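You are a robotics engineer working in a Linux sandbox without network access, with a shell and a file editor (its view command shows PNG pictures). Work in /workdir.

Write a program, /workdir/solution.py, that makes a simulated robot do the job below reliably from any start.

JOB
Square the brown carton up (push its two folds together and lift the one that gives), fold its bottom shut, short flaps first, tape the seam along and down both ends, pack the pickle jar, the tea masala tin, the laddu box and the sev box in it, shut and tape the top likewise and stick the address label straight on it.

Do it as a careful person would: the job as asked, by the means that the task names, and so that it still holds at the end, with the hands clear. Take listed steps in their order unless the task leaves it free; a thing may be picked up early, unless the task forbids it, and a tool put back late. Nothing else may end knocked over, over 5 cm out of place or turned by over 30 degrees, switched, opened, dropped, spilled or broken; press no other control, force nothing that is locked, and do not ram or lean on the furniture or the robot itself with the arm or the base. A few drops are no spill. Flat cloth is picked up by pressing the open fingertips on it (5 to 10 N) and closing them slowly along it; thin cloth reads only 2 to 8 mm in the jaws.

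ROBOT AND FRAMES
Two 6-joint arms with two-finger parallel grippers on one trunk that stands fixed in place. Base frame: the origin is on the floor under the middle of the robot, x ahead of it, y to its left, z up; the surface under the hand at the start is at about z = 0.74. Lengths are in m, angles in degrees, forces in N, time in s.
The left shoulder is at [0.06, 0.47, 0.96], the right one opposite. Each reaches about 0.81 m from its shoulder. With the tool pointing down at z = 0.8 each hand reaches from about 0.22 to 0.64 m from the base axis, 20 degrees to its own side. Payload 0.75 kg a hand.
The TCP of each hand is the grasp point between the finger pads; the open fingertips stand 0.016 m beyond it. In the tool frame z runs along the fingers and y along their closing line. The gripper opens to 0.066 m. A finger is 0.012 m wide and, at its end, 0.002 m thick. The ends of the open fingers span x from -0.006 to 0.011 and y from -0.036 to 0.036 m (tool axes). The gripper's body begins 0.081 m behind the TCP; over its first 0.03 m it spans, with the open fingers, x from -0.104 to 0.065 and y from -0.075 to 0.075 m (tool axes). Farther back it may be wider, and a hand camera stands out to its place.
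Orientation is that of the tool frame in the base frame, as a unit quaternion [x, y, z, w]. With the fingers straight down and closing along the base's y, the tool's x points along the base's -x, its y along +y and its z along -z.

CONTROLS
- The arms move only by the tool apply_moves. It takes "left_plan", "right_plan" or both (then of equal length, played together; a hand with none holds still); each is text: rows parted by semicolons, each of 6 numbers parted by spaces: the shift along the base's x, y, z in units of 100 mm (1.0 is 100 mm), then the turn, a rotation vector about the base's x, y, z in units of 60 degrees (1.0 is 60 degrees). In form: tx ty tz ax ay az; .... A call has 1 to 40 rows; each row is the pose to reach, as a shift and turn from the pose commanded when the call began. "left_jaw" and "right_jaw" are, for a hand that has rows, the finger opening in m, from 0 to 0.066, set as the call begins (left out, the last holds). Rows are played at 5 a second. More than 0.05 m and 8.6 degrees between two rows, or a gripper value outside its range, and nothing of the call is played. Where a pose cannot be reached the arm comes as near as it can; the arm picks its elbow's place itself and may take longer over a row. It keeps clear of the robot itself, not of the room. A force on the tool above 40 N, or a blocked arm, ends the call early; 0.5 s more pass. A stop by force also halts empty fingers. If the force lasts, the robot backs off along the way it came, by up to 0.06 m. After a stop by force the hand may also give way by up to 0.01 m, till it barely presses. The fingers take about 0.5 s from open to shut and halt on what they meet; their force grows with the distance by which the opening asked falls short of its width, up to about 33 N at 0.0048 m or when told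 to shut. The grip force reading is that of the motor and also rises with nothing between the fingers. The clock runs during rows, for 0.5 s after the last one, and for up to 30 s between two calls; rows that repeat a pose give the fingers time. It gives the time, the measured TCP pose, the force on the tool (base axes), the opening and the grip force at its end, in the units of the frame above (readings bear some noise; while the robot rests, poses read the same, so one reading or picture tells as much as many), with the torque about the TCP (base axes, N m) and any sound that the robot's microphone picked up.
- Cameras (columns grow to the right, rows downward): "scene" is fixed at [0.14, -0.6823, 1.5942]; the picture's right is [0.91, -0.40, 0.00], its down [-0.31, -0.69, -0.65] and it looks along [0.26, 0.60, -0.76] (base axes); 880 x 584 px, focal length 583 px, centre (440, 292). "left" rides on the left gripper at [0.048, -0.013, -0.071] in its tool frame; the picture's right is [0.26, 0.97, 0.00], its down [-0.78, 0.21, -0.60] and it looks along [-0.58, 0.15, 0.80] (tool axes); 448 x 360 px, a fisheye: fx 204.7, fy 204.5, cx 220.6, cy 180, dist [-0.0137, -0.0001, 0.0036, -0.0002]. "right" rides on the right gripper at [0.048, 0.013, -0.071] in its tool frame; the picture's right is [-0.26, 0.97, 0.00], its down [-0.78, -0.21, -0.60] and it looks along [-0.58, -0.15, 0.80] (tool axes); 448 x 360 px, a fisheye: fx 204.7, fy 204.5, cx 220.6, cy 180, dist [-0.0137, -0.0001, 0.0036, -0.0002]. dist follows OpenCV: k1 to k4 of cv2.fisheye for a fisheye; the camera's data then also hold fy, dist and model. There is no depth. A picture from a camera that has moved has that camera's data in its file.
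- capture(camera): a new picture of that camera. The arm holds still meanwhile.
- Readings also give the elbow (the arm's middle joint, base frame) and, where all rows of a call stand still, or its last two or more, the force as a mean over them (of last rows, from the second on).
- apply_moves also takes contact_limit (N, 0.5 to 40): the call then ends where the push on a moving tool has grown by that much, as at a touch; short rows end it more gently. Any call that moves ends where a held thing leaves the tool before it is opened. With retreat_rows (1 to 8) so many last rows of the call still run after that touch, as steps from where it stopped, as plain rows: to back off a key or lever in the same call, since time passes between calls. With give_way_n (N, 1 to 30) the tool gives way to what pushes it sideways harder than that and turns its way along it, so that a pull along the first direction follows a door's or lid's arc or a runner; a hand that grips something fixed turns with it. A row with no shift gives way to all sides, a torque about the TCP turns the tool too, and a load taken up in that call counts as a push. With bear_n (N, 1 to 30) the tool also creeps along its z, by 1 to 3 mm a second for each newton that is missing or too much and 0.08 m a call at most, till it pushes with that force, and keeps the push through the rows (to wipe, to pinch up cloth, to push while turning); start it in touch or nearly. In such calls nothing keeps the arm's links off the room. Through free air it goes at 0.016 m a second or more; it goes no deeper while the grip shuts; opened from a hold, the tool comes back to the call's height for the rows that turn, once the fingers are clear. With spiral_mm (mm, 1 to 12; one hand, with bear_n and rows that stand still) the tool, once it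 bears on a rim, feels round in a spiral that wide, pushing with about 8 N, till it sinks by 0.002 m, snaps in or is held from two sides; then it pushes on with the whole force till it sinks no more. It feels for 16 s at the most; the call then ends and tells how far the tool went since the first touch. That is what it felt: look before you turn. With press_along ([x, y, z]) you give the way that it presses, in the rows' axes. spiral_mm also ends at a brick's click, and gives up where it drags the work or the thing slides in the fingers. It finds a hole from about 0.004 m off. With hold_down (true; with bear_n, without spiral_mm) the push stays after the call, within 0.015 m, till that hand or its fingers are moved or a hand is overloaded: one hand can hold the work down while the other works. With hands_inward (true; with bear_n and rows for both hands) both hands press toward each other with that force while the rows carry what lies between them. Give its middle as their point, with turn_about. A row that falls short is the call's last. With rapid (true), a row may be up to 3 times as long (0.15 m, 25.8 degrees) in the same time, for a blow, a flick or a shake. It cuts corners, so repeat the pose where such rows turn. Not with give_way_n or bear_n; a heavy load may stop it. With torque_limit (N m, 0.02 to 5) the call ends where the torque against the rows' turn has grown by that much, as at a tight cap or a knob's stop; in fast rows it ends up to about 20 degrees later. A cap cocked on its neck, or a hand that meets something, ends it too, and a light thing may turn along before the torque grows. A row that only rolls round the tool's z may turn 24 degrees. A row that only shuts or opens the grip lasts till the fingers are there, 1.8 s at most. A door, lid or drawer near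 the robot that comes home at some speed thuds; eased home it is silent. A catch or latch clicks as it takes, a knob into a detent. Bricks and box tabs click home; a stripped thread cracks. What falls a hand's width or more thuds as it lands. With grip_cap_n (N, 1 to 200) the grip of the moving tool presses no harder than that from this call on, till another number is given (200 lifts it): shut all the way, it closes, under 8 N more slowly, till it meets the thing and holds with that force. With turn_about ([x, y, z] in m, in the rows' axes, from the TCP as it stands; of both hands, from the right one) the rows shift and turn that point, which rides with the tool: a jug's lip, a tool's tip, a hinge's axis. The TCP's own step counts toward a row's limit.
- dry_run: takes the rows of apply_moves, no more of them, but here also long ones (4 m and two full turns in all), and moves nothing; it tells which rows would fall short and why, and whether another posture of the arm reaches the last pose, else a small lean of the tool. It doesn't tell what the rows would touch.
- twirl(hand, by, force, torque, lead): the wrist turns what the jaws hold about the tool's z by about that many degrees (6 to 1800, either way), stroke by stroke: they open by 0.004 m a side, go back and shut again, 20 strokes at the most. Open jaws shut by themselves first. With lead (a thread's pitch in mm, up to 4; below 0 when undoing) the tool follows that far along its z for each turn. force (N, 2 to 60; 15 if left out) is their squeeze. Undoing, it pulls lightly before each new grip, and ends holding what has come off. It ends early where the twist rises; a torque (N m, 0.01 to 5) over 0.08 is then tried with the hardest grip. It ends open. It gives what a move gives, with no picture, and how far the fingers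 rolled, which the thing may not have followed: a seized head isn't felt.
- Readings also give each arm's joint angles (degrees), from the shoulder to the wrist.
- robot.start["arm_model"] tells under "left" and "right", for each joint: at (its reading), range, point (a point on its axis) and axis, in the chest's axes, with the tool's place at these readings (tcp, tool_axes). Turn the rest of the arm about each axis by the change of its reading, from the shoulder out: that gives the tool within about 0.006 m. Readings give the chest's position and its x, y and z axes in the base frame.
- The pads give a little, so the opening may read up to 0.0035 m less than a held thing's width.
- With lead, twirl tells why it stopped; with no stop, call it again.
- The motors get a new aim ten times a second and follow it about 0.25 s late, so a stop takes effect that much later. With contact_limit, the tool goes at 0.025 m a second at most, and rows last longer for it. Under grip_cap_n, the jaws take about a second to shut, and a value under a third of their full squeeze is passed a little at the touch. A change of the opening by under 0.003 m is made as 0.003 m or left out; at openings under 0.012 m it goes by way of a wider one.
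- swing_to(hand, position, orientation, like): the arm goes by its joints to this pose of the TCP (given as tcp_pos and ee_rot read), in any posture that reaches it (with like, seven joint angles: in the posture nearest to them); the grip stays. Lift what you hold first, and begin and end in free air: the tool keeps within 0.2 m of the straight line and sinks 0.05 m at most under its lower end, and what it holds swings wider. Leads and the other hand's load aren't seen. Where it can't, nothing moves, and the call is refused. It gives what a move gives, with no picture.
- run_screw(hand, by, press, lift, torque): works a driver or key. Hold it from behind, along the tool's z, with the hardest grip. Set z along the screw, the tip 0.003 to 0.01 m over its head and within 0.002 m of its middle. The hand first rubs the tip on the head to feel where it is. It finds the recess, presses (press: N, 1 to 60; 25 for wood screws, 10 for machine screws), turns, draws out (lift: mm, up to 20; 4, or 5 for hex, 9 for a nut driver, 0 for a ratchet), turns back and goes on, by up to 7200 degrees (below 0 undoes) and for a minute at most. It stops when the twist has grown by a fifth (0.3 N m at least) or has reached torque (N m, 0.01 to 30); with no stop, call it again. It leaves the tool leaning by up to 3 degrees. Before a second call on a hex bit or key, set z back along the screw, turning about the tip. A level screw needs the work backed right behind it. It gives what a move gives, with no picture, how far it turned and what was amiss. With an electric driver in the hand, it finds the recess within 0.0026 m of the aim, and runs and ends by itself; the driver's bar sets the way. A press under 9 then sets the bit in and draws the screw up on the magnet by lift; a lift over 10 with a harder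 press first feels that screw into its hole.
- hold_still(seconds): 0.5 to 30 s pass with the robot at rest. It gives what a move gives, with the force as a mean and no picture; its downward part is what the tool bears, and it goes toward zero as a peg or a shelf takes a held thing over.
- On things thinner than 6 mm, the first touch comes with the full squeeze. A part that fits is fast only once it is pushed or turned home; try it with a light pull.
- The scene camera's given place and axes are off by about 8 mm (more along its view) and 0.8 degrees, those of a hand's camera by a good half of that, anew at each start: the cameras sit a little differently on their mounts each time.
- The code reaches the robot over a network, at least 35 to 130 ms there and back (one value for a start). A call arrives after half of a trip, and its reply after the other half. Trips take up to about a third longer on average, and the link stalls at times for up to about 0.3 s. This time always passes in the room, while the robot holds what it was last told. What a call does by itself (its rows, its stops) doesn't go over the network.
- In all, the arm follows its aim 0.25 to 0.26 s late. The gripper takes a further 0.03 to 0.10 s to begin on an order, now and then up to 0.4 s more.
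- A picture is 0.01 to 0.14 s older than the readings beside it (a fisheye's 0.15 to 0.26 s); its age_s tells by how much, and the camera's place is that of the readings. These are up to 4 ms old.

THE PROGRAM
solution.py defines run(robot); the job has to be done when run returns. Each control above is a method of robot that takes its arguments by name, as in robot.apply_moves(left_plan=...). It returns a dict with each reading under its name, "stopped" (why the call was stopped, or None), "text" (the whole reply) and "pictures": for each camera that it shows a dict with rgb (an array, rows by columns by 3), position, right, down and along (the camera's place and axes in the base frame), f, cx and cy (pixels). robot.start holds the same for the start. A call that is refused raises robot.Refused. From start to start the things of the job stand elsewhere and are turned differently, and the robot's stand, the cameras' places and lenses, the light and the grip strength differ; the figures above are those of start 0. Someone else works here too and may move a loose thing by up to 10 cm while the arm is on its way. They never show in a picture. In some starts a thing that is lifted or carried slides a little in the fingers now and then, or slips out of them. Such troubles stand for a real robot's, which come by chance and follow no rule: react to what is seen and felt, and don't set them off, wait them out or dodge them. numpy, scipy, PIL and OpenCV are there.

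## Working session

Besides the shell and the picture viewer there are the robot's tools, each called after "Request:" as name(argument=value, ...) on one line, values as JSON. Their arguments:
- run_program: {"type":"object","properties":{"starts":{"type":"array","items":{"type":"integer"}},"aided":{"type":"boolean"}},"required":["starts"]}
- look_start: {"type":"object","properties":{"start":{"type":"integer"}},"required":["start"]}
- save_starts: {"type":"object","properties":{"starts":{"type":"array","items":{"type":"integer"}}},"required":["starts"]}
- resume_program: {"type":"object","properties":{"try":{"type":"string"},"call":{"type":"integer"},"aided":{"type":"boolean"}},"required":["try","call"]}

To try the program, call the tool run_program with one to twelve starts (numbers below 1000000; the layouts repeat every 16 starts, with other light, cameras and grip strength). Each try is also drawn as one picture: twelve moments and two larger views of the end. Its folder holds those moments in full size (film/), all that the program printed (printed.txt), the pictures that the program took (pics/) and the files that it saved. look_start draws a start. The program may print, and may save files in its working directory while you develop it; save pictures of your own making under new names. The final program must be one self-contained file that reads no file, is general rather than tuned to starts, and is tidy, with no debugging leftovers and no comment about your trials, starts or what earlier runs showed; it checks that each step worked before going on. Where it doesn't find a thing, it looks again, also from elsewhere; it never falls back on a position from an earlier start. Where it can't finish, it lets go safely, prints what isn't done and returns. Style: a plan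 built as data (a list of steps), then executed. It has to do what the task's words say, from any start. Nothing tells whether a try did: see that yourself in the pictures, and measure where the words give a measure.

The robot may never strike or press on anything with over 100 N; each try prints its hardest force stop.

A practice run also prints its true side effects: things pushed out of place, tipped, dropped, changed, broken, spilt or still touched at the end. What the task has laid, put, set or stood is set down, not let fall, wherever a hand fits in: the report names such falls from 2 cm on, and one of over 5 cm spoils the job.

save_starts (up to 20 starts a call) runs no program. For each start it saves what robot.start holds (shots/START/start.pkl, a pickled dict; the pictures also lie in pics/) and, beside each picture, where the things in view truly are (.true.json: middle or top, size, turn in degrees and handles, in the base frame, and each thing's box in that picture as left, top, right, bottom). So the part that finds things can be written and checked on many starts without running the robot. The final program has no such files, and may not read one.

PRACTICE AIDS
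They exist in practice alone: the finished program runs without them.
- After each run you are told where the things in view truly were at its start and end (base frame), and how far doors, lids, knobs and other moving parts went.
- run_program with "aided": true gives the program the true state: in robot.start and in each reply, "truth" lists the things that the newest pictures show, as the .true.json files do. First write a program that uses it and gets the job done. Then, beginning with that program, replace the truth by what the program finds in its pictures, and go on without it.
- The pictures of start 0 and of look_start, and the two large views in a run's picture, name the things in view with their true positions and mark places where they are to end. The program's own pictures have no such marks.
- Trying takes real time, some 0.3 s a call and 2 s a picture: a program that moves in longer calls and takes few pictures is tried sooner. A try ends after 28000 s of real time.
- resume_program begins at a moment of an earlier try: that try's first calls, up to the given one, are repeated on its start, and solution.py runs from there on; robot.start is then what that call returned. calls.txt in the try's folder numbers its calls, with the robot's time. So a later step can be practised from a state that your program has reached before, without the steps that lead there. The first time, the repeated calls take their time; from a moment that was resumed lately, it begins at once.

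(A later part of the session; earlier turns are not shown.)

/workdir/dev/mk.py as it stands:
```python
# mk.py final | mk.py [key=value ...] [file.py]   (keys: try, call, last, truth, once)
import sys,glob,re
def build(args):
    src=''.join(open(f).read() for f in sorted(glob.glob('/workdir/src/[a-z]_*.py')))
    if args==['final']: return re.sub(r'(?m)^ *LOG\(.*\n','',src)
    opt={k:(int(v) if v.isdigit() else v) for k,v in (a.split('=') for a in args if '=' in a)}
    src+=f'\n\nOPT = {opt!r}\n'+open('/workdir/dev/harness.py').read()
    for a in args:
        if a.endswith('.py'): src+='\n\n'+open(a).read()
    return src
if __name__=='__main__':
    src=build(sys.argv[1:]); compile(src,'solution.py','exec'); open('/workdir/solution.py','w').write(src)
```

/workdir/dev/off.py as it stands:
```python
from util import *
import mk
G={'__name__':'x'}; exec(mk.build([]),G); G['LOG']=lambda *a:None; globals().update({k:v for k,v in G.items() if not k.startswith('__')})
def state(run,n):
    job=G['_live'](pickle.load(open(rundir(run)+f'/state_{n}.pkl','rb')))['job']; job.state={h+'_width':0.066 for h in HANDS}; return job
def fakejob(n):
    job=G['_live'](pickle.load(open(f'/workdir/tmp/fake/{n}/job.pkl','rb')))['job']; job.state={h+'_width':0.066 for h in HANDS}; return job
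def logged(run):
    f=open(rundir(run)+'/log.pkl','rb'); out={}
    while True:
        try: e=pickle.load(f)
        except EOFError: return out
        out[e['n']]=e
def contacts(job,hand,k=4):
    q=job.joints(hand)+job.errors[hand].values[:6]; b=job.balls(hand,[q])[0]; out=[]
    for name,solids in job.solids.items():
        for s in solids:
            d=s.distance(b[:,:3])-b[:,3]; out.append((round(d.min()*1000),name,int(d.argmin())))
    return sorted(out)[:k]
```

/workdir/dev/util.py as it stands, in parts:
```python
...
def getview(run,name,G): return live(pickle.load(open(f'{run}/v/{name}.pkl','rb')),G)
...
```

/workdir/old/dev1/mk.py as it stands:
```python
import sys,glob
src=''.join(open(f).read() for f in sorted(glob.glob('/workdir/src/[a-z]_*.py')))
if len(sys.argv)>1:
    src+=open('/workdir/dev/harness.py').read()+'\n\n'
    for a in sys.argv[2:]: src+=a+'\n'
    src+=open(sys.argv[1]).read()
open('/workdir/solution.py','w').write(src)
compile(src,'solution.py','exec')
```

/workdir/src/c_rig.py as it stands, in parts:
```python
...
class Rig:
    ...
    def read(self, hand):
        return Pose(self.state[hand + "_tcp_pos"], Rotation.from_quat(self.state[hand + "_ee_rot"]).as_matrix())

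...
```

```bash
cd /workdir; sed -n '/== 22/,/== 24/p' runs/083_start11/log.txt | grep -v vantage | cut -c1-170
```

```text
== 22 fold the top's short flaps [363] sim 776 real 1493
  choose push_flaps 0.013 [((0.0195), ((146.1813446661772), 25, 0, 135), ''), ((0.013), ((-33.81865533382279), 25, -15, 45), '')]
   mv 364 ('l', [-2, 0, -5, 1, 1, -1], [2, -5, 0]) ('r', [0, -1, -1, 0, 1, -1], [-6, -2, 0])
  track [366] (361 -130 -36.2 th92.7 n-12 f3 l-6 r-9 R0) q0.53 0.3s true (369 -123 -35.3 th90.6 n-9 f1 l-7 r-13 R0)
   mv 367 ('l', [3, -1, 15, -1, -1, 0], [4, -4, 7]) ('r', [-4, 4, 5, 0, 0, 1], [-6, -1, 4])
   mv 369 ('l', [0, 0, 6, -1, 0, 0], [2, -6, 0]) ('r', [1, 0, 2, 0, 0, 0], [0, -1, -2])
   mv 370 ('l', [1, 0, 0, 1, -1, 1], [2, -4, 1]) ('r', [-1, 2, 1, 0, 0, 1], [2, 2, 0])
  track [372] (363 -129 -36.5 th91.8 n-12 f3 l51 r72 R0) q0.70 1.9s true (369 -123 -35.4 th90.6 n-9 f1 l52 r72 R0)
== 23 fold the top's long flaps [372] sim 796 real 1536
  choose cover_short_flaps 0.0066 [((0.0089), (-75, 1, -0.088, 0.022), ''), ((0.0066), (24, 10, 1, -0.03), '')]
   mv 373 ('l', [0, 1, 1, 1, -1, 0], [0, -1, 2]) ('r', [1, -2, 1, -2, 1, 0], [-2, -2, -1])
  track [375] (362 -126 -35.3 th91.8 n-12 f3 l51 r72 R0) q0.61 0.4s true (369 -123 -35.4 th90.6 n-9 f1 l52 r72 R0)
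   mv 376 ('l', [-1, -1, 0, 0, 0, 0], [-1, 3, 1])
   mv 377 ('l', [1, 0, 0, 0, 0, 0], [-2, 6, 2])
   mv 378 ('r', [-5, 4, 2, 0, 0, 0], [-2, 3, 6])
   mv 379 ('l', [1, 0, 1, -1, 1, 0], [1, 3, 2])
   mv 380 ('r', [-2, 1, -2, 0, 0, 0], [0, 0, -2])
  choose push_long_flap right 0.02 (0.035, (-126.50440725763782), 5, 0, 180) 
   mv 381 ('r', [2, -1, 4, -2, 2, 0], [-3, -3, 0])
   mv 382 ('r', [2, 4, 6, 1, -1, 0], [4, 5, 10])
   mv 383 ('l', [0, 1, -2, 0, 0, -1], [0, -4, -2])
   mv 384 ('l', [1, -1, 3, 0, 0, 0], [0, -4, -2])
  choose push_long_flap left 0.0033 (-0.06, (53.49559274236219), 35, 45, 315) 
   mv 385 ('l', [-1, 0, -2, 1, 1, 1], [-2, 3, 0])
   mv 386 ('l', [1, 0, 8, -1, 0, 0], [1, -2, 6])
   mv 388 ('l', [0, 0, 0, 0, 0, 0], [2, -4, -1]) ('r', [1, -1, -2, -1, 0, 0], [0, 0, -2])
   mv 389 ('l', [0, -1, -2, 0, 1, -1], [-2, 5, 0]) ('r', [0, 0, 0, 0, 0, 0], [3, 3, 0])
  track [391] (363 -129 -36.2 th91.9 n39 f51 l84 r87 R0) q0.58 1.2s true (369 -123 -34.6 th90.6 n53 f49 l87 r87 R0)
!! [391] attempt 0 Failure("the long flaps don't stay folded") [('fold_long_flaps', 1950)]
  (again)
   mv 393 ('l', [0, 0, 0, 0, 0, 0], [-2, 4, 0]) ('r', [0, 0, 0, 0, 0, 0], [3, 3, 0])
   mv 394 ('l', [2, 2, 2, 0, 0, 0], [-1, 0, -3]) ('r', [1, 0, 1, 0, 0, 0], [0, 0, -3])
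   mv 395 ('l', [-1, -3, 8, 0, -1, 0], [4, -1, 1])
   mv 396 ('r', [0, 1, 1, 0, 0, 0], [-4, 0, -2])
   mv 397 ('l', [-2, 1, -8, 0, 1, 0], [-3, 4, -1]) ('r', [-2, 0, -2, 0, 0, 0], [0, 0, 2])
  track [399] (363 -130 -36.2 th91.9 n45 f51 l84 r87 R0) q0.66 2.0s true (369 -123 -34.6 th90.6 n53 f49 l87 r87 R0)
  choose push_long_flap right 0.0195 (0.035, (-126.15236273715524), 5, 15, 180) 
   mv 400 ('r', [0, -1, 1, 0, 0, 0], [-2, -3, -1])
   mv 401 ('r', [1, 3, 5, 1, 0, 0], [3, 3, 9])
  choose push_long_flap left 0.0129 (-0.06, (53.84763726284477), 35, 30, 315) 
   mv 402 ('l', [2, 3, 1, 1, 0, 1], [3, -3, -1])
   mv 403 ('l', [-2, -3, 5, -1, 0, 0], [1, -3, 4])
   mv 405 ('l', [0, 0, 0, 0, -1, 0], [3, -3, 0]) ('r', [1, -1, -3, 0, 0, 0], [0, 1, -2])
   mv 406 ('l', [0, -1, -2, 0, 1, -1], [-2, 5, -2]) ('r', [1, 0, 1, -1, 0, 0], [2, 2, 0])
  track [408] (362 -129 -35.8 th92.1 n39 f60 l87 r84 R0) q0.64 1.2s true (369 -123 -34.6 th90.6 n53 f51 l87 r87 R0)
!! [408] attempt 1 Failure("the long flaps don't stay folded") [('fold_long_flaps', 1950)]
  (again)
   mv 410 ('l', [0, 0, 0, 0, 0, 0], [-1, 3, 0]) ('r', [0, 0, 0, 0, 0, 0], [2, 2, 0])
   mv 411 ('l', [2, -1, 1, 0, 0, 0], [0, 0, -2]) ('r', [1, 1, 0, 0, 0, 0], [0, 1, -3])
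   mv 412 ('l', [-2, 1, 8, 0, -1, 0], [4, 0, 0])
   mv 413 ('r', [-1, 1, 3, 0, 0, 0], [-3, -2, -3])
   mv 414 ('l', [-2, 0, -10, 1, 1, 0], [-3, 4, -1]) ('r', [-2, 0, -2, 0, 0, 0], [1, 0, 2])
  track [416] (363 -130 -35.6 th91.6 n45 f60 l84 r81 R0) q0.64 1.2s true (369 -123 -34.6 th90.6 n53 f51 l87 r87 R0)
  choose push_long_flap right 0.0195 (0.035, (-125.5958912251189), 5, 15, 180) 
   mv 417 ('r', [0, -1, 0, 0, 0, 0], [-2, -2, -2])
   mv 418 ('r', [1, 2, 5, 1, -1, 0], [3, 4, 8])
  choose push_long_flap left 0.0121 (-0.06, (54.40410877488109), 35, 30, 90) 
   mv 419 ('l', [2, 1, 3, 2, 1, -1], [4, -4, 0])
   mv 420 ('l', [-3, -1, 7, 0, 0, 0], [0, -4, 6])
   mv 422 ('l', [-1, 1, 0, 0, 0, 0], [3, -4, -1]) ('r', [1, 0, 0, 0, 0, 0], [0, 1, -3])
   mv 423 ('l', [0, -3, -2, 3, 1, -1], [-3, 5, -2]) ('r', [1, -1, -1, 0, 0, 0], [4, 3, 0])
  track [425] (362 -130 -36.2 th92.1 n48 f60 l87 r90 R0) q0.65 1.2s true (369 -123 -34.5 th90.6 n53 f51 l87 r87 R0)
== 24 tape the top [425] sim 948 real 1778
```

```bash
cd /workdir; for s in 14 8 3; do grep -B1 '^!!' runs/083_start$s/log.txt | cut -c1-190; done; echo; for s in 1 3 5 6 7 8 11 12 13 14 15; do awk -v s=$s '/^== /{st=$2} /track/{last=$0} /^== /{if (p==6||p==22||p==7||p==23) print s, p, last; p=$2}' runs/083_start$s/log.txt | sed 's/track \[[0-9]*\]//; s/q0/ q0/; s/ R[0-9-]*)//g; s/([0-9-]* [0-9-]* [0-9.-]* th[0-9.]*//g; s/[0-9.]*s true/|/' | tr -s ' ' | tr '\n' ';'; echo; done
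```

```text
  track [390] (398 -158 -41.5 th90.0 n51 f39 l87 r87 R0) q0.69 1.3s true (392 -162 -42.5 th90.0 n51 f38 l87 r87 R0)
!! [390] attempt 0 Failure("the long flaps don't stay folded") [('fold_long_flaps', 1950)]
--
  [471] stopped: stopped in row 5 (right hand): the held thing left the tool; the commanded pose is now the measured one
!! [471] attempt 0 Slipped('a move was stopped in row 5 (right hand): the held thing left the tool') [('return_gun', 2080), ('put_gun_back', 2124), ('travel', 539), ('_spied', 2721), ('move'
--
  [493] stopped: stopped in row 3 (right hand): the held thing left the tool; the commanded pose is now the measured one
!! [493] attempt 1 Slipped('a move was stopped in row 3 (right hand): the held thing left the tool') [('return_gun', 2080), ('put_gun_back', 2126), ('_spied', 2721), ('move', 435), ('_play',
  track [144] (383 -143 -33.7 th73.1 n-3 f0 l87 r15 R0) q0.52 1.5s true (369 -130 -32.8 th88.7 n0 f0 l77 r78 R0)
!! [144] attempt 0 Failure("the short flaps don't stay folded") [('fold_short_flaps', 1871)]
--
  track [180] (379 -135 -30.5 th89.2 n39 f66 l87 r18 R0) q0.57 2.6s true (378 -132 -31.3 th90.4 n53 f48 l87 r87 R0)
!! [180] attempt 0 Failure("the long flaps don't stay folded") [('fold_long_flaps', 1950)]
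  find [224] pickle jar [375. 271.] -22.6 q0.38 0.2s err [ 7. -3.] -75.6
!! [224] attempt 0 Failure("the pickle jar isn't where it was") [('pack', 2278), ('confirm', 1280)]
--
   mv 273 ('l', [2, 1, -1, 0, 0, 0], [-1, -1, -4])
!! [273] attempt 0 Failure('there is no free way for the left arm') [('pack', 2288), ('travel', 540)]

1 6 n0 f-3 l75 r75 q0.70 | n-1 f-1 l78 r78;1 7 n51 f51 l84 r87 q0.65 | n53 f50 l87 r88;1 22 n-12 f0 l54 r75 q0.72 | n-11 f0 l52 r74;1 23 n51 f60 l84 r87 q0.69 | n52 f52 l87 r87;
3 6 n0 f-3 l78 r72 q0.69 | n-1 f-1 l78 r73;3 7 n51 f57 l90 r90 q0.63 | n53 f51 l88 r88;3 22 n-9 f0 l57 r75 q0.71 | n-8 f-0 l59 r73;3 23 n48 f51 l87 r87 q0.68 | n52 f52 l88 r88;
5 6 n0 f0 l75 r75 q0.72 | n1 f0 l77 r74;5 7 n48 f66 l87 r90 q0.67 | n53 f52 l88 r89;5 22 n-15 f-3 l54 r72 q0.68 | n-13 f-2 l56 r72;5 23 n48 f57 l90 r87 q0.68 | n52 f51 l87 r87;
6 6 n0 f3 l66 r75 q0.68 | n-1 f-1 l71 r76;6 7 n51 f51 l84 r87 q0.58 | n52 f50 l87 r87;6 22 n-15 f0 l54 r75 q0.70 | n-14 f-2 l58 r74;6 23 n51 f42 l90 r90 q0.63 | n51 f39 l86 r87;
7 6 n0 f0 l72 r72 q0.62 | n1 f-1 l78 r74;7 7 n51 f54 l84 r90 q0.62 | n53 f52 l88 r88;7 22 n-12 f3 l66 r78 q0.72 | n-11 f0 l55 r74;7 23 n51 f51 l87 r87 q0.70 | n53 f48 l87 r88;
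8 6 n0 f0 l72 r78 q0.64 | n0 f-0 l77 r79;8 7 n51 f66 l90 r18 q0.53 | n53 f49 l87 r87;8 22 n-15 f3 l57 r75 q0.71 | n-13 f0 l58 r74;8 23 n51 f60 l87 r84 q0.72 | n53 f51 l87 r87;
11 6 n-3 f-3 l75 r72 q0.66 | n-2 f-1 l78 r72;11 7 n51 f51 l87 r90 q0.58 | n53 f51 l88 r88;11 22 n-12 f3 l51 r72 q0.70 | n-9 f1 l52 r72;11 23 n48 f60 l87 r90 q0.65 | n53 f51 l87 r87;
12 6 n0 f-3 l57 r72 q0.62 | n-1 f-1 l62 r73;12 7 n51 f51 l87 r87 q0.66 | n53 f49 l87 r87;12 22 n-9 f-3 l57 r72 q0.70 | n-8 f-2 l58 r73;12 23 n51 f48 l87 r90 q0.75 | n53 f46 l87 r88;
13 6 n0 f0 l75 r75 q0.65 | n1 f0 l78 r75;13 7 n51 f51 l87 r87 q0.58 | n53 f51 l88 r88;13 22 n-12 f0 l57 r69 q0.74 | n-13 f-1 l59 r69;13 23 n51 f51 l87 r87 q0.66 | n53 f50 l87 r88;
14 6 n-3 f3 l69 r78 q0.55 | n-1 f-1 l71 r78;14 7 n51 f54 l87 r87 q0.61 | n53 f51 l87 r87;14 22 n-9 f3 l54 r81 q0.62 | n-7 f1 l58 r74;14 23 n51 f48 l87 r87 q0.74 | n51 f45 l87 r87;
15 6 n0 f-3 l75 r72 q0.65 | n-1 f-1 l77 r74;15 7 n51 f57 l84 r87 q0.62 | n53 f51 l88 r88;15 22 n-12 f0 l54 r75 q0.73 | n-11 f-1 l56 r74;15 23 n51 f51 l84 r87 q0.64 | n53 f47 l87 r87;
```

```bash
cd /workdir; sed -n '/== 15/,/== 16/p' runs/083_start3/log.txt | grep -v vantage | cut -c1-200 | head -32; grep -B6 -A3 thud runs/083_start7/log.txt | cut -c1-160
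```

```text
== 15 pack the laddu box [265] sim 584 real 1141
   mv 266 ('l', [-3, -1, -1, 0, 1, 0], [5, -3, -1])
  find [267] laddu box [449. 198.] 47.7 q0.94 0.2s err [ 9. -2.] -0.3
  choose pack left -0.0013 (180, 0, 180) <0 L0@1 ball27 left flap>
   mv 268 ('l', [2, 0, -1, 1, 1, 0], [-1, 0, 2])
  find [269] laddu box [445. 201.] 47.5 q0.94 0.0s err [5. 1.] -0.5
   mv 270 ('l', [-3, 3, 0, 0, 0, 0], [1, -1, 2])
   mv 271 ('l', [0, -1, 0, 0, 0, 0], [-2, 1, 0])
   mv 272 ('l', [1, -1, 0, 0, 0, 0], [-4, 2, 1])
   mv 273 ('l', [2, 1, -1, 0, 0, 0], [-1, -1, -4])
!! [273] attempt 0 Failure('there is no free way for the left arm') [('pack', 2288), ('travel', 540)]
  (again)
   mv 275 ('r', [0, 0, 0, 0, 0, 0], [0, 0, 0])
   mv 276 ('l', [1, 1, -2, 0, 0, 0], [4, -3, -2]) ('r', [4, 1, 2, 0, 0, 0], [0, 0, -2])
   mv 277 ('l', [-2, 0, -1, 0, 0, 0], [1, 0, -1])
   mv 278 ('l', [-2, 0, 0, 0, 0, 0], [1, -1, 0])
   mv 279 ('l', [3, 0, 2, 0, 0, 0], [-2, 1, 0])
   mv 280 ('l', [4, 0, 2, 0, -1, 0], [-3, 1, 1])
   mv 281 ('l', [6, 0, 3, 0, -1, 0], [-1, 0, -3])
   mv 282 ('l', [-1, -5, 4, 0, 2, 0], [3, -1, 1])
   mv 283 ('r', [1, 2, -3, 0, 1, 0], [0, 0, 2])
   mv 284 ('l', [-2, 2, -4, 0, 0, 0], [-3, 3, 0]) ('r', [0, -1, -4, 0, 0, 0], [-2, -3, 0])
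  track [286] (347 -27 -89.7 th89.0 n-42 f-48 l-42 r-51 R0) q0.76 1.1s true (339 -26 -90.0 th88.6 n-42 f-44 l-44 r-50 R0)
   mv 287 ('r', [0, 1, 2, 0, 0, 0], [4, 1, 1])
   mv 288 ('l', [0, 4, -2, 0, 0, 0], [0, 0, 2])
  find [289] laddu box [453. 198.] 47.6 q1.00 0.1s err [ 9. -3.] -0.4
  choose pack left -0.0008 (180, 0, 180) <1 L1@1 ball7 right flap>
   mv 290 ('l', [0, -4, 1, 2, 1, 0], [-4, 4, 0])
  find [291] laddu box [449. 201.] 47.7 q0.94 0.1s err [5. 0.] -0.3
   mv 292 ('l', [-2, 2, -1, 0, 1, 0], [0, -1, 2])
   mv 293 ('l', [-2, -1, 2, 0, 0, 0], [1, 0, 2])
   mv 294 ('l', [0, 0, -1, 0, 0, 0], [1, 1, 10])
  squeeze 22.6 0.0029 [array([-7.3,  3.3, -0.2]), array([-10.2,   2.3,  -2.8])]
   mv 57 ('l', [4, 11, -3, 1, 0, 1], [3, 9, -3]) ('r', [4, -8, -3, -1, 0, 0], [-1, -11, 1])
  opened 0.0007 [0.0043 0.0017 0.0025]
   mv 58 ('l', [-1, 5, -2, 1, 0, 0], [1, 2, -2]) ('r', [4, 4, 7, 1, -1, 0], [-4, -6, 12])
   mv 59 ('l', [3, 7, -4, 1, 0, 0], [0, 10, -2])
   mv 60 ('l', [6, 12, -1, 1, 0, 1], [3, 13, 2]) ('r', [6, -4, 8, 0, -1, -1], [-7, -15, 14])
  [61] heard thud
   mv 61 ('l', [-3, 1, -3, 0, 1, 0], [2, -2, -1])
   mv 62 ('l', [-1, -2, 3, -1, 0, 0], [0, 0, -2])
   mv 63 ('r', [0, 5, -1, 0, 0, 0], [-3, -2, 3])
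```

```bash
cd /workdir; cat src/l_tape.py
```

```text
# ---------------------------------------------------------------- taping

# The gun's frame lies on its roller's axis, x toward its nose. In the hand its nose sinks till its tail finds a rest.
GUN_GRIP = tool(vec(-0.19, 0.034, -0.004), turn(Y, -48) @ -Z, -Y)
SUNK_GRIP = GUN_GRIP.turned(Y, -5).shifted(-0.003 * Z)
GUN_ROLL = vec(-0.11, 0.06, 0)
GUN_BALLS = np.array([(0, 0, z, 0.014) for z in (-0.014, 0.014)] + [(-0.037, 0.005, z, 0.022) for z in (-0.008, 0.008)]
                     + [(-0.11 + 0.028 * c, 0.06 + 0.028 * s, 0, 0.031) for c, s in map(cos_sin, range(0, 360, 60))]
                     + [(x, 0.005, -0.015, 0.018) for x in (-0.07, -0.1, -0.13, -0.16)]
                     + [(x, 0.034, 0, 0.017) for x in (-0.18, -0.215, -0.25, -0.284)])

# Where the roller is sent, along the seam and above the hinges, and the gun's lean. What lies inside the carton gives the push.
TO_FIRST_END = ((0.14, -0.042, -12),)
UP_FIRST_END = ((0.12, -0.042, -12), (0.078, -0.042, -12), (0.078, -0.049, -12), (0.078, 0.0, -12), (0.122, -0.008, -10))
ONTO_SEAM = ((0.128, 0.034, -3), (0.092, 0.034, 3), (0.092, -0.008, 4), (0.088, 0.03, 4), (0.066, 0.03, 5), (0.064, -0.008, 5),
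             (0.04, -0.008, 6))
ALONG_SEAM = ((0.0, -0.008, 8), (-0.05, -0.009, 10), (-0.1, -0.009, 12))
ROUND_LAST_EDGE = ((-0.1, 0.026, 20), (-0.12, 0.026, 45), (-0.138, 0.018, 60), (-0.135, -0.011, 65), (-0.106, -0.011, 65),
                   (-0.096, 0.005, 65), (-0.135, -0.002, 65))
DOWN_LAST_END = ((-0.135, -0.02, 65), (-0.096, -0.02, 65), (-0.096, -0.042, 65))
CUT = ((-0.098, -0.045, 52), (-0.098, -0.048, 42), (-0.1, -0.05, 34), (-0.15, -0.05, 42))

# How far the carton may slide along the base's x, and turn, while its flaps are folded.
DRIFTS = ((0.006, -1), (0.014, 4))


def gun_way(carton, stops, grip):
    poses = []
    for x, z, lean in stops:
        nose = turn(Y, -lean) @ -Z
        poses.append(carton.top @ Pose((x, 0, z), np.column_stack([nose, np.cross(-Y, nose), -Y])) @ grip)
    return poses


def pressing(carton, x, y, heights, *form):
    """A hand's way down onto a point of the carton's top."""
    return [tips_at(carton.top @ vec(x, y, z), attitude(*form)) for z in heights]


def lift_to_spare(pose):
    """How far the right shoulder is from giving way under the arm and the gun, reckoned as a length."""
    weights = np.array([pose.ahead(-HAND_LENGTH).p, pose @ (SUNK_GRIP.inv() @ GUN_ROLL)])
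    return 0.6 * (0.528 - np.linalg.norm((weights - shoulder("right"))[:, :2], axis=1) @ (0.64, 0.36))


def room_with_gun(job, legs):
    job.load["right"], load = carried(SUNK_GRIP, GUN_BALLS), job.load["right"]
    room = job.room("right", legs)
    job.load["right"] = load
    return min(room, *(lift_to_spare(pose) for leg in legs for pose in leg.poses))


def drawn_gun(job, place):
    """The room that the hand has at the gun's handle, and the place to which its jaws turn the gun for that."""
    def legs(hand, yaw):
        return [Leg([place.turned(Z, yaw, place @ GUN_ROLL) @ GUN_GRIP], 0.062, ignore=(GUN, "table"))]
    room, (yaw,) = job.ranked("right", [(yaw,) for yaw in range(-10, 11, 5)], legs, lambda yaw: 5e-4 * abs(yaw))[0]
    return room, place.turned(Z, yaw, place @ GUN_ROLL)


def gun_leg(place):
    """The hand's way as it lays the gun down at a place."""
    return Leg([(place @ GUN_GRIP).shifted(0.07 * Z), place @ GUN_GRIP], 0.062, ignore=(GUN, "table"))


def station(job):
    """Where the gun can best be led over the carton's seam and down both ends: the room for that, and the carton there."""
    stops = TO_FIRST_END + ONTO_SEAM[::6] + ALONG_SEAM[2:] + ROUND_LAST_EDGE[1:3] + DOWN_LAST_END[::2] + CUT[2:]

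    def legs(carton):
        return [Leg(gun_way(carton.but(x=carton.x + shift, yaw=carton.yaw + yaw), stops, SUNK_GRIP), 0.022, ignore=PANELS + (GUN,))
                for shift, yaw in DRIFTS]

    def roughly(carton):
        lift = min(lift_to_spare(pose) for leg in legs(carton) for pose in leg.poses)
        reach = job.ease("left", [pinch(carton.but(lift=0.015), "left", 30, 1, -0.015)])[1]
        return min(job.carton_room(carton) + 0.008, lift, reach + 0.006, 0.013)

    def room(carton):
        with job.supposing(carton):
            at_gun = drawn_gun(job, job.places[GUN])[0] + 0.005 if GUN in job.solids else AMPLE
            return min(roughly(carton), at_gun, room_with_gun(job, legs(carton)))
    places = product(np.arange(0.36, 0.44, 0.01), np.arange(-0.16, -0.04, 0.01), range(-41, -28, 3))
    cartons = sorted((job.carton.but(x=x, y=y, yaw=yaw, left=0.0, right=0.0) for x, y, yaw in places), key=roughly)[-100:]
    best = max(cartons, key=lambda carton: room(carton) + 0.02 * (carton.y - carton.x))
    LOG('  station', np.round(best[:3], 3), round(room(best), 4), 'rough', round(roughly(best), 4), 'lift', round(min(lift_to_spare(pose) for leg in legs(best) for pose in leg.poses), 4))
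    return room(best), best


def spare_spot(job):
    """A place on the bare table, as near as may be, where the gun can lie for the while."""
    top = find_table_top(job.scan("right"))
    place = job.places[GUN]

    def worth(spot):
        on_table = min(cv2.pointPolygonTest(top, point[:2].tolist(), True) for point in spot @ GUN_BALLS[:, :3])
        room = min(on_table, job.gaps(carried(spot.inv(), GUN_BALLS)[None], ignore=(GUN, "table"))[0])
        return (min(room, room_with_gun(job, [gun_leg(spot)])) if room > 0.005 else room - 0.1) - np.dot(spot.gap(place), (0.008, 5e-5))
    spot = max((flat_pose(x, y, yaw, place.p[2]) @ Pose(-GUN_ROLL) for x, y, yaw in product(
        np.arange(0.42, 0.72, 0.02), np.arange(-0.62, -0.24, 0.01), range(-30, 31, 10))), key=worth)
    LOG('  spare', (spot @ GUN_ROLL).round(3), round(heading(spot.R[:, 0])), round(worth(spot), 4), 'from', (place @ GUN_ROLL).round(3), 'top', top.min(0).round(2), top.max(0).round(2))
    return spot if worth(spot) > 0 else None


def clear_station(job):
    """Lays the gun aside for the while, if it lies where the carton has to stand for taping."""
    room = station(job)[0]
    if room > 0.008:
        return
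    solids = job.solids.pop(GUN)
    room_without, carton = station(job)
    job.solids[GUN] = solids
    if room_without > room + 0.003:
        with job.supposing(job.carton, carton):
            spot = spare_spot(job)
        if spot:
            take_gun(job)
            job.gun_home, job.gun_rest = job.gun_home or job.gun_rest, spot
            put_gun_back(job)


def return_gun(job):
    """Brings the gun back if it was laid aside, once the carton is out of its way."""
    if job.gun_home:
        balls = np.r_[carried(job.gun_home.inv(), GUN_BALLS), job.sweep("right", gun_leg(job.gun_home))[-1]][None]
        make_room(job, lambda: job.gaps(balls, ignore=set(job.solids) - set(PANELS))[0] - 0.008)
        job.gun_rest = job.gun_home
        put_gun_back(job)


def bring_to_tape(job):
    carry(job, station(job)[1])


def take_gun(job):
    found = job.find(GUN)
    room, place = drawn_gun(job, found)
    LOG('  draw', round(room, 4), round(place.gap(found)[1]))
    if room < CRAMPED:
        raise Failure("the hand has no room at the gun")
    job.travel(right=(place @ GUN_GRIP).shifted(0.07 * Z), jaws={"right": 0.062}, rest=2)
    place = job.confirm(GUN) @ found.inv() @ place
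    grip = place @ GUN_GRIP
    job.move(right=grip.shifted(0.03 * Z), rest=1)
    job.move(right=grip, speed=0.05, rest=1)
    job.move(jaws={"right": 0.0}, rest=5, free=False)
    if not 0.017 < job.width("right") < 0.027:
        raise Failure("the gun's handle was missed")
    job.gun_rest = job.gun_rest or place
    job.note_held("right", GUN, SUNK_GRIP, GUN_BALLS)
    job.move(right=grip.shifted(0.07 * Z), speed=0.06, rest=2)


def gun_in_hand(job):
    """The tool's pose in the frame of the gun that it holds, as its camera shows it."""
    expected = job.pose("right") @ job.held["right"][1].inv()
    pose, quality = find_held(job.view("right"), GUN, expected, GUN_GRIP.p, vec(0.008, 0.002, 0.006, 0.02, 0.06, 0.01))
    if job.width("right") < 0.015:
        raise Failure("the gun has slipped out of the hand")
    if quality > 0.4:
        job.note_held("right", GUN, pose.inv() @ job.pose("right"), GUN_BALLS)
    LOG('  grip', (GUN_GRIP.to(job.held["right"][1]) * np.repeat([1000, 57.3], 3)).round(1), round(quality, 2), job.width("right"))
    return job.held["right"][1]


def put_gun_back(job):
    """Lays the gun where it is to rest, and takes it up again if it comes to lie elsewhere."""
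    home = job.gun_rest
    for _ in range(3):
        if not job.holds(GUN):
            take_gun(job)
        job.travel(right=(home @ GUN_GRIP).shifted(0.06 * Z), speed=0.15, spin=30, rest=2)
        grip = home @ Pose((gun_in_hand(job).p[0], *GUN_GRIP.p[1:]), GUN_GRIP.R)
        job.move(right=grip.shifted(0.03 * Z), speed=0.05, rest=1)
        with suppress(Slipped):
            job.move(right=grip, speed=0.025, rest=1, free=False)
        job.move(jaws={"right": 0.055}, rest=3)
        job.note_let_go("right")
        job.move(right=grip.shifted(0.08 * Z), rest=2)
        place, quality = find_thing([job.view("right")], GUN, home)
        job.note_thing(GUN, place if quality > 0.4 else job.find(GUN))
        place = job.places[GUN]
        if np.linalg.norm(place @ GUN_ROLL - home @ GUN_ROLL) < 0.02 and place.gap(home)[1] < 10:
            job.gun_rest = None
            return
    raise Failure("the gun won't lie where it is put")


def tape_seam(job):
    """Lays one strip up one end, along the seam and down the other end, while the left hand holds the carton."""
    keep_post(job)
    carton = job.carton
    shut = carton.shut()

    def lead(stops, free=False):
        job.move(right=gun_way(carton, stops, job.held["right"][1]), speed=0.05, spin=20, rest=1, free=free)

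    def sweep(stops):
        return job.sweep("right", Leg(gun_way(carton, stops, job.held["right"][1]), 0.022))
    take_gun(job)
    job.travel(right=gun_way(carton, TO_FIRST_END, gun_in_hand(job))[0], speed=0.15, spin=30, rest=2)
    gun_in_hand(job)

    def hold(hand, x, *form):
        return [Leg(pressing(carton, x, 0, (0.075, 0.03, 0.0), *form), 0.066, PANELS, FLAPS)]
    forms = attitudes(-carton.top.R[:, 0], (20, 30, 40, 50), [0], (0, 180))
    x, *form = job.choose("left", [(x, *form) for x in (-0.01, -0.03) for form in forms], hold,
                          beside=sweep(UP_FIRST_END[-2:] + ONTO_SEAM))
    holding = pressing(carton, x, 0, (0.075, 0.03, -0.014), *form)
    job.travel(left=holding[0], jaws={"left": 0.066}, rest=1)
    job.move(left=holding[1:], speed=0.05, rest=1, free=False)
    job.note_carton(shut)
    lead(TO_FIRST_END, free=True)
    lead(UP_FIRST_END)
    lead(ONTO_SEAM)

    def anchor(hand, x, *form):
        down = pressing(carton, x, 0.052, [0.006], *form)[0]
        return [Leg([down.ahead(-0.05), down], 0.04, PANELS)]
    forms = product(carton.yaw + np.arange(60, 121, 15), (25, 35, 45, 55), [0], (0, 180))
    x, *form = job.choose("left", [(x, *form) for form in forms for x in (-0.04, 0.0, 0.04)], anchor,
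                          beside=sweep(ONTO_SEAM[-1:] + ALONG_SEAM + ROUND_LAST_EDGE[1::2] + CUT[2:3]))
    anchoring = anchor("left", x, *form)[0].poses
    job.move(left=holding[1], speed=0.06)
    job.travel(left=anchoring[0], jaws={"left": 0.04}, speed=0.15)
    job.move(left=[anchoring[1].shifted(0.006 * Z), anchoring[1].shifted(-0.016 * Z)], speed=0.05, rest=1, free=False)
    for stops in (ALONG_SEAM, ROUND_LAST_EDGE, DOWN_LAST_END, CUT):
        lead(stops)
    job.move(left=anchoring[::-1], speed=0.06)
    job.park("left")
    job.back_off("right")
    put_gun_back(job)
    job.look(shut)
    bare = bare_spots(job)
    if len(bare) > min(job.attempt, 2) or any(abs(spot) < 0.15 for spot in bare):
        job.note_carton(carton.but(x=job.carton.x, y=job.carton.y, yaw=job.carton.yaw))
        raise Failure("the tape has gaps")


def tape_contrast(view, carton, spot):
    """How clearly a picture shows tape at a distance from the seam's middle; NaN if it doesn't show the spot."""
    down = max(abs(spot) - LENGTH / 2 - BOARD, 0)
    middle = carton.top @ vec(spot - np.sign(spot) * down, 0, BOARD / 2 - down)
    along, across, up = carton.top.R.T
    along, normal = (up, np.sign(spot) * along) if down else (along, up)
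    offsets = np.array([(-0.038, -0.032), (-0.016, -0.01), (0.01, 0.016), (0.032, 0.038)])
    pixels = view.project(middle + offsets[..., None, None] * across + np.outer((-0.003, 0, 0.003), along))
    if unit(view.pose.p - middle) @ normal < 0.3 or not view.shows(pixels).all():
        return np.nan
    red, _, blue = (sample(view.rgb[..., i].astype(float), pixels).mean((1, 2)) for i in range(3))
    if blue[[0, 3]].max() > 215:
        return np.nan
    changes = [min(values[1] - values[0], values[2] - values[3]) for values in (np.log(red / (blue + 1)), np.log(blue + 1))]
    return max(changes)


def bare_spots(job):
    """The places along the seam and down the ends where pictures show card and none shows tape."""
    carton = job.carton
    views = job.views + [job.peek(hand, carton.top @ vec(end * 0.109, 0, -0.02), carton.yaw + swing, 38, 0.2)
                         for hand, end, swing in (("left", -1, -15), ("right", 1, 140))]
    half = np.r_[np.arange(0.009, 0.1, 0.018), 0.121, 0.139, 0.158]
    contrasts = {spot: np.fmax.reduce([tape_contrast(view, carton, spot) for view in views]) for spot in np.r_[-half[::-1], half]}
    LOG('  tape', np.round(list(contrasts.values()), 2))
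    return [spot for spot, contrast in contrasts.items() if contrast < 0.06]
```

```bash
cd /workdir; sed -n '/== 25/,/== 26/p' runs/083_start14/log.txt | grep -v vantage | cut -c1-150; sed -n '/== 2 /,/== 3 /p' runs/083_start7/log.txt | tail -22 | cut -c1-150
```

```text
== 25 put the tape gun back [448] sim 1020 real 1996
  shove right (402 -162 -41.1 th90.0 n90 f90 l90 r90 R0) (465 -38 -13.1 th90.0 n90 f90 l90 r90 R0) -0.0337 0.005
   mv 449 ('l', [1, -3, 10, 1, 0, 0], [3, -1, 0])
   mv 450 ('r', [2, 4, 7, 0, -1, 1], [-2, 0, 1])
   mv 451 ('r', [-4, -9, -8, -1, 1, 0], [-5, -5, 0])
   mv 452 ('r', [1, 4, 2, 1, 0, 0], [4, 3, -1])
   mv 453 ('l', [-1, 2, -9, 0, 1, 0], [-4, 4, -1]) ('r', [2, 1, 1, -1, 0, 1], [3, 3, 0])
  track [455] (469 -51 -13.2 th90.0 n90 f90 l90 r90 R0) q0.72 0.2s true (465 -56 -13.8 th90.0 n90 f90 l90 r90 R0)
  shove right (469 -51 -13.2 th90.0 n90 f90 l90 r90 R0) (474 -31 -13.2 th90.0 n90 f90 l90 r90 R0) 0.0017 0.0094
   mv 456 ('l', [1, 0, 9, 0, -1, 0], [4, -2, 1])
   mv 457 ('r', [0, -2, 1, 1, 1, 0], [-3, -2, 2])
   mv 458 ('r', [-2, -3, -5, 0, 0, 0], [-5, -6, 1])
   mv 459 ('r', [1, 3, 2, 1, 0, 0], [4, 3, -2])
   mv 460 ('l', [-1, 2, -9, 1, 1, 0], [-3, 3, -1]) ('r', [1, 2, 2, -1, 0, 0], [0, 0, -3])
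  track [462] (473 -35 -12.4 th90.0 n90 f90 l90 r90 R0) q0.77 0.2s true (468 -40 -12.9 th90.0 n90 f90 l90 r90 R0)
   mv 463 ('r', [-4, -2, -5, 0, 1, 0], [-7, 1, -1])
  find [464] tape gun [ 791. -377.] 28.9 q0.67 0.2s err [11. 11.] 0.9
  draw 0.0177 0
   mv 465 ('r', [1, 2, 3, -1, 2, -1], [3, 0, -3])
  find [466] tape gun [ 792. -380.] 28.3 q0.73 0.1s err [12.  8.] 0.3
   mv 467 ('r', [-1, 1, 1, 0, 0, 0], [1, 0, 0])
   mv 468 ('r', [2, 0, 1, 0, 0, 0], [-3, 0, 2])
   mv 469 ('r', [0, 0, 0, 0, 0, 0], [-4, 0, 3])
   mv 470 ('r', [-4, -1, -13, 0, 1, 0], [5, 0, -7])
  [471] stopped: stopped in row 5 (right hand): the held thing left the tool; the commanded pose is now the measured one
!! [471] attempt 0 Slipped('a move was stopped in row 5 (right hand): the held thing left the tool') [('return_gun', 2080), ('put_gun_back', 2124), ('
  (again)
   mv 473 ('l', [0, 0, 0, 0, 0, 0], [0, 1, -1]) ('r', [0, 0, 0, 0, 0, 0], [0, 0, 0])
   mv 474 ('l', [1, 4, 6, 0, 0, 0], [0, 1, -2]) ('r', [-1, 0, 0, 0, 0, 0], [1, 1, -2])
   mv 475 ('l', [2, -3, 5, 0, 0, 0], [4, -1, 1])
   mv 476 ('r', [3, 0, 8, 1, 2, 1], [4, 1, 1])
   mv 477 ('l', [-3, 1, -6, 0, 0, 0], [-3, 3, 1]) ('r', [-1, 0, -6, 0, 0, 0], [-3, -3, 0])
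  track [479] (473 -35 -12.3 th90.0 n90 f90 l90 r90 R0) q0.70 0.2s true (468 -40 -12.9 th90.0 n90 f90 l90 r90 R0)
   mv 480 ('r', [0, -2, -4, 0, 1, -1], [-7, 0, 0])
  find [481] tape gun [ 785. -443.] 36.6 q0.70 0.2s err [14. -3.] -6.4
   mv 482 ('r', [-1, 1, 3, 0, 0, 0], [6, -1, 0])
  find [483] tape gun [ 783. -428.] 43.8 q0.71 0.2s err [12. 12.] 0.8
  draw 0.0185 0
   mv 484 ('r', [-3, 2, -3, -1, 2, -1], [1, 0, 2])
  find [485] tape gun [ 784. -429.] 43.1 q0.72 0.1s err [12. 11.] 0.1
   mv 486 ('r', [-1, 0, 1, 0, 0, 0], [2, -1, 2])
   mv 487 ('r', [10, -6, 32, 0, -2, -2], [-16, 4, 30])
   mv 488 ('r', [2, -1, 1, 0, 0, 0], [-15, 4, 32])
   mv 489 ('r', [-12, 7, -36, 0, 2, 2], [6, -2, -6])
   mv 491 ('r', [1, -7, 4, -2, 0, 0], [0, 2, -1])
  held [492] tape gun [ -5.  -4. -54.  -5.   8.  -1.] q0.84 true [-15.  -8. -57.  -0.   7.  -2.]
  grip [  0.2  -1.5  28.7   4.7 -12.5   0.5] 0.84 0.0217
  [493] stopped: stopped in row 3 (right hand): the held thing left the tool; the commanded pose is now the measured one
!! [493] attempt 1 Slipped('a move was stopped in row 3 (right hand): the held thing left the tool') [('return_gun', 2080), ('put_gun_back', 2126), ('
  (again)
   mv 495 ('l', [0, 0, 0, 0, 0, 0], [-1, 3, -1]) ('r', [0, 0, 0, 0, 0, 0], [-1, 0, 1])
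   mv 496 ('l', [2, 3, 4, 0, 0, 0], [0, 0, -3]) ('r', [-1, 1, 0, 0, 0, 0], [3, 2, -2])
   mv 497 ('l', [-1, 2, 10, 0, -1, 0], [3, 0, 1])
   mv 498 ('r', [4, 2, 5, 0, 2, -1], [0, 1, -3])
   mv 499 ('l', [0, -1, -8, 0, 1, 0], [-4, 4, 0]) ('r', [-1, -1, -5, 0, 0, 0], [-3, -2, -1])
  track [501] (473 -35 -12.4 th90.0 n90 f90 l90 r90 R0) q0.69 0.2s true (468 -40 -12.9 th90.0 n90 f90 l90 r90 R0)
   mv 502 ('r', [-3, -2, -5, 0, 1, 0], [-7, 1, -1])
  find [503] tape gun [ 697. -343.] 25.0 q0.00 0.2s
   mv 504 ('r', [3, 1, 9, 1, 0, 0], [4, 0, 0])
   mv 506 ('r', [0, -2, -5, 0, 1, 0], [-6, -1, -2])
  find [507] tape gun [ 657. -287.] -5.8 q0.80 0.9s
   mv 508 ('r', [-1, 0, 2, 1, 0, 0], [5, 1, 0])
  find [509] tape gun [ 656. -291.] -6.8 q0.80 0.2s err [11.  5.] 0.2
  draw 0.0178 0
   mv 510 ('r', [-1, 2, -1, -1, 2, 0], [1, 1, 2])
  find [511] tape gun [ 655. -293.] -6.5 q0.79 0.1s err [10.  3.] 0.5
   mv 512 ('r', [0, -2, 2, 0, 0, 0], [1, 0, 1])
   mv 513 ('r', [0, 3, 0, 0, 0, 0], [-2, -2, 1])
   mv 514 ('r', [1, 0, 0, 0, 0, 0], [-3, -3, 2])
   mv 515 ('r', [-4, -4, -10, 0, 1, 0], [2, 3, -6])
   mv 516 ('r', [1, 1, 1, 0, 0, 0], [3, 3, -6])
  held [517] tape gun [ 2.  0.  1. -1. -0. -0.] q0.69 true [-8. -4.  3.  0. -2. -1.]
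  grip [-1.7 -0.7 -2.8  0.7 -4.8  0.1] 0.69 0.0217
   mv 518 ('r', [0, 0, 2, 0, 0, 0], [2, 1, -3])
   mv 519 ('r', [1, 1, 4, 0, -1, 0], [-3, -2, 1])
   mv 520 ('r', [1, 1, 4, 0, -1, 0], [0, 0, 0])
   mv 521 ('r', [-1, 3, 3, 0, 0, 0], [0, 0, -2])
  find [522] tape gun [ 675. -262.] 3.4 q0.77 0.2s err [10.  5.] 0.4
== 26 stick the label on [522] sim 1168 real 2229
  squeeze 11.0 0.0012 [array([-4.1,  3. , -1.1]), array([-5.3,  1.5, -2.8])]
   mv 54 ('l', [5, 8, -3, 0, 0, 1], [3, 10, 4]) ('r', [1, -12, -8, -2, 1, 0], [-4, -16, 1])
  squeeze 16.2 0.0018 [array([-4.2,  3. , -1.2]), array([-6. ,  2.4, -4.2])]
   mv 55 ('l', [6, 14, -4, 1, 0, 2], [4, 11, 0]) ('r', [0, -14, -11, -2, 1, 0], [-4, -16, 0])
  squeeze 15.8 0.0028 [array([-7. ,  1.3, -1.1]), array([-9.8,  1.1, -4. ])]
   mv 56 ('l', [10, 19, -4, 1, 0, 2], [0, 20, -1]) ('r', [2, -20, -12, -3, 1, 0], [-5, -22, 1])
  squeeze 22.6 0.0029 [array([-7.3,  3.3, -0.2]), array([-10.2,   2.3,  -2.8])]
   mv 57 ('l', [4, 11, -3, 1, 0, 1], [3, 9, -3]) ('r', [4, -8, -3, -1, 0, 0], [-1, -11, 1])
  opened 0.0007 [0.0043 0.0017 0.0025]
   mv 58 ('l', [-1, 5, -2, 1, 0, 0], [1, 2, -2]) ('r', [4, 4, 7, 1, -1, 0], [-4, -6, 12])
   mv 59 ('l', [3, 7, -4, 1, 0, 0], [0, 10, -2])
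   mv 60 ('l', [6, 12, -1, 1, 0, 1], [3, 13, 2]) ('r', [6, -4, 8, 0, -1, -1], [-7, -15, 14])
  [61] heard thud
   mv 61 ('l', [-3, 1, -3, 0, 1, 0], [2, -2, -1])
   mv 62 ('l', [-1, -2, 3, -1, 0, 0], [0, 0, -2])
   mv 63 ('r', [0, 5, -1, 0, 0, 0], [-3, -2, 3])
   mv 65 ('r', [2, 2, -4, 0, 0, 0], [0, 0, -2])
  choose vantage left 0.0197 (0, 0, 150, 0) 
  choose vantage right 0.0197 (0, 0, -150, 0) 
   mv 66 ('l', [2, -2, -3, 0, 0, 0], [-2, 2, -1]) ('r', [-4, 0, -2, 0, 1, 1], [3, 3, 0])
  track [68] (427 -5 -95.2 th89.4 n0 f0 l0 r0 R90) q0.69 0.3s true (424 -4 -95.1 th89.5 n1 f-1 l1 r0 R90)
== 3 stand it bottom up [68] sim 113 real 205
```

```bash
cd /workdir/dev; cat > /tmp/t.py <<'E'
import pickle,glob,sys
from PIL import Image
import numpy as np
from off import *
W=Image.new('RGB',(448*3,720))
for i,n in enumerate((466,481,483,485,492,509)):
    v=getview('83_14',n,'right') if 0 else None
    f=glob.glob(f'/workdir/runs/083_start14/v/{n:04d}_right.pkl')[0]
    d=pickle.load(open(f,'rb'))
    rgb=d['rgb'] if isinstance(d,dict) and 'rgb' in d else None
    if rgb is None: print(type(d), d.keys() if isinstance(d,dict) else [type(x) for x in d]); break
    W.paste(Image.fromarray(rgb),((i%3)*448,(i//3)*360))
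W.save('/tmp/a.png')
E
PYTHONPATH=/workdir/dev:$PYTHONPATH python3 /tmp/t.py; grep -n "^def " off.py
```

```text
4:def state(run,n):
6:def fakejob(n):
8:def logged(run):
14:def contacts(job,hand,k=4):
```

View /tmp/a.png

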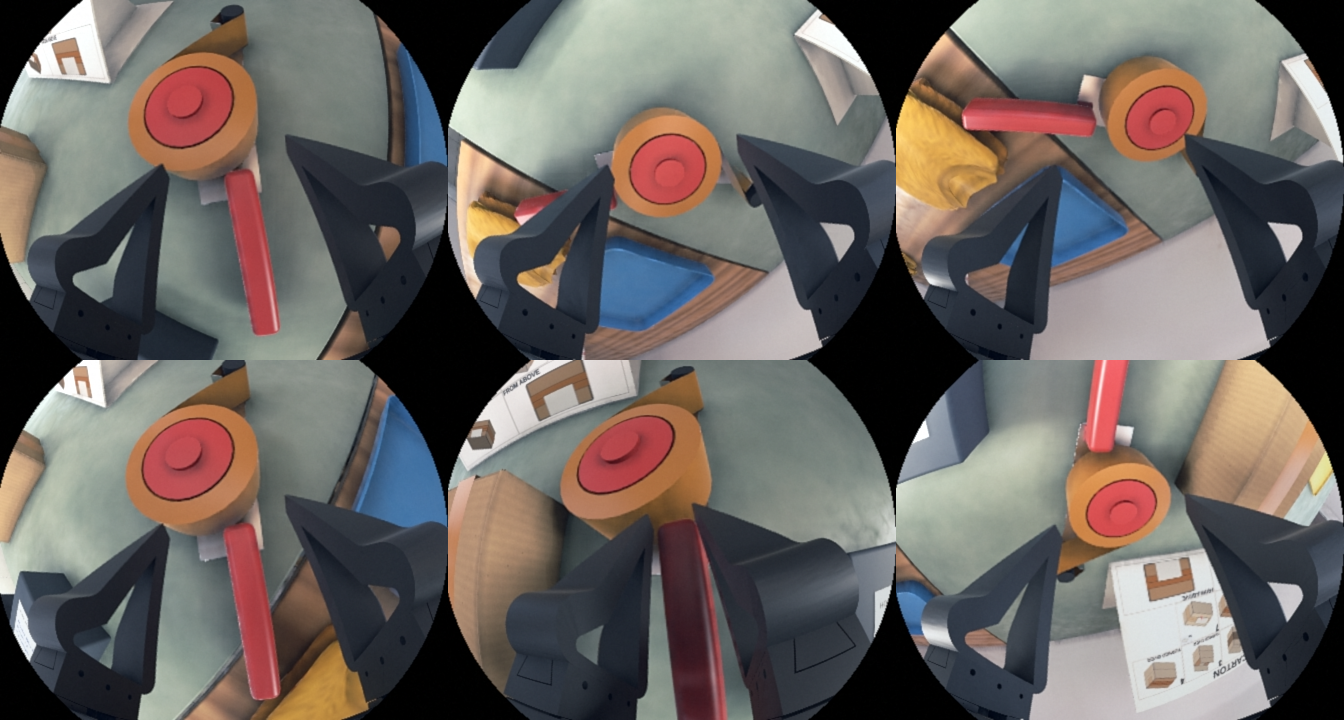

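```bash
cd /workdir; for s in 1 3 5 6 7 8 11 12 13 14 15; do python3 - <<E
import re
t=open('runs/083_start$s/log.txt').read()
for m in re.finditer(r'tape \[([^\]]*)\]',t):
    v=m.group(1).split(); print($s,' '.join(x.replace('0.','.') for x in v[:4]),'| min',min(v[4:-4],key=lambda x:9 if x=='nan' else float(x)),'nan',v[4:-4].count('nan'),'|',' '.join(x.replace('0.','.') for x in v[-4:]),end='  ;  ')
print(re.findall(r'label (\[[^\]]*\] [0-9.]+)\n',t)[-1])
E
done; sed -n '1,400p' src/c_rig.py | grep -n "def \|^[A-Z]" 
```

```text
1 .73 .75 .75 .64 | min 0.47 nan 0 | .63 .39 .4 .42  ;  1 .63 .65 .67 .6 | min 0.46 nan 0 | .75 .5 .5 .51  ;  [0.0017 0.0175 1.5951] 0.96
3 .69 .69 .71 .47 | min 0.37 nan 0 | .4 .44 .41 .42  ;  3 .56 .6 .59 .45 | min 0.36 nan 0 | .45 .5 .5 .5  ;  [ 0.0044 -0.021  -1.2613] 0.93
5 .66 .66 .69 .52 | min 0.43 nan 0 | .62 .47 .45 .45  ;  5 .57 .6 .61 .53 | min 0.4 nan 0 | .48 .59 .6 .59  ;  [-0.0048 -0.0186 -1.0448] 0.95
6 .62 .63 .61 .61 | min 0.6 nan 0 | .68 .55 .57 .42  ;  6 .54 .53 .54 .62 | min 0.62 nan 0 | .53 .71 .71 .74  ;  [  0.1386   0.1165 -59.3971] 0.19
7 .71 .71 .71 .57 | min 0.27 nan 0 | .5 .43 .44 .43  ;  7 .63 .65 .65 .55 | min 0.4 nan 0 | .37 .45 .43 .49  ;  [ 0.0072 -0.0207  0.4504] 0.88
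8 .59 .59 .63 .63 | min 0.53 nan 0 | .67 .49 .5 .5  ;  8 .55 .57 .59 .64 | min 0.53 nan 0 | .65 .64 .6 .55  ;  [ 0.0001 -0.0167 -0.0997] 0.96
11 .79 .79 .78 .55 | min 0.5 nan 0 | .44 .42 .44 .46  ;  11 .63 .66 .69 .57 | min 0.49 nan 0 | .47 .49 .5 .47  ;  [-0.0005 -0.0219  0.1066] 0.9
12 .73 .74 .73 .59 | min 0.31 nan 0 | .46 .43 .42 .41  ;  12 .66 .69 .69 .63 | min 0.31 nan 0 | .53 .44 .43 .43  ;  [-0.0001 -0.0204  1.7191] 0.94
13 .55 .58 .63 .72 | min 0.49 nan 0 | .38 .33 .54 .5  ;  13 .37 .42 .49 .61 | min 0.43 nan 0 | .4 .59 .55 .52  ;  [ 0.0055 -0.0208  1.4112] 0.64
14 .71 .74 .74 .62 | min 0.59 nan 0 | .74 .43 .46 .37  ;  14 .63 .62 .62 .54 | min 0.53 nan 0 | .72 .64 .62 .58  ;  [ 0.0097 -0.0234  1.9861] 0.93
15 .7 .71 .71 .53 | min 0.35 nan 0 | .59 .4 .37 .32  ;  15 .61 .61 .65 .47 | min 0.39 nan 0 | .38 .42 .42 .45  ;  [-0.0038 -0.0191 -1.145 ] 0.92
3:def friction_band(q):
11:AMPLE, CRAMPED = 0.02, -0.008
14:Leg = namedtuple("Leg", "poses width touch ignore", defaults=[(), ()])
20:    def __init__(self, robot):
32:    def read(self, hand):
35:    def joints(self, hand):
38:    def width(self, hand):
41:    def force(self, hand):
44:    def pose(self, hand):
48:    def true_joints(self, hand):
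51:    def goal(self, hand):
55:    def sync(self, hand):
60:    def move(self, left=None, right=None, speed=0.12, spin=35.0, jaws=None, rest=0, by_joints=False, free=True,
82:    def wait(self, seconds):
85:    def balls(self, hand, angles=None, width=None):
91:    def gaps(self, balls, touch=(), ignore=()):
100:    def leeway(self, hand, angles):
105:    def ease(self, hand, poses):
111:    def sweep(self, hand, leg):
114:    def room(self, hand, legs, beside=None):
127:    def ranked(self, hand, options, legs, cost=None, beside=None):
132:    def choose(self, hand, options, legs, cost=None, beside=None):
141:    def best_pair(self, options, legs, cost=None):
147:        def least(a, b):
153:    def choose_pair(self, options, legs, cost=None):
159:    def back_off(self, *hands):
161:        def legs(hand, *direction):
171:    def travel(self, left=None, right=None, jaws=None, speed=0.25, spin=42.0, rest=0):
184:    def _routes(self, ends, widths, margin):
188:        def sweep(hand, route):
192:        def clear(gaps, *sweeps):
198:        def detours(hand):
199:            def stretch(q):
227:    def _paced(self, ways, stride, swing, by_joints):
252:    def _orders(self, paces):
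267:    def _play(self, rows, options):
287:    def view(self, camera):
```

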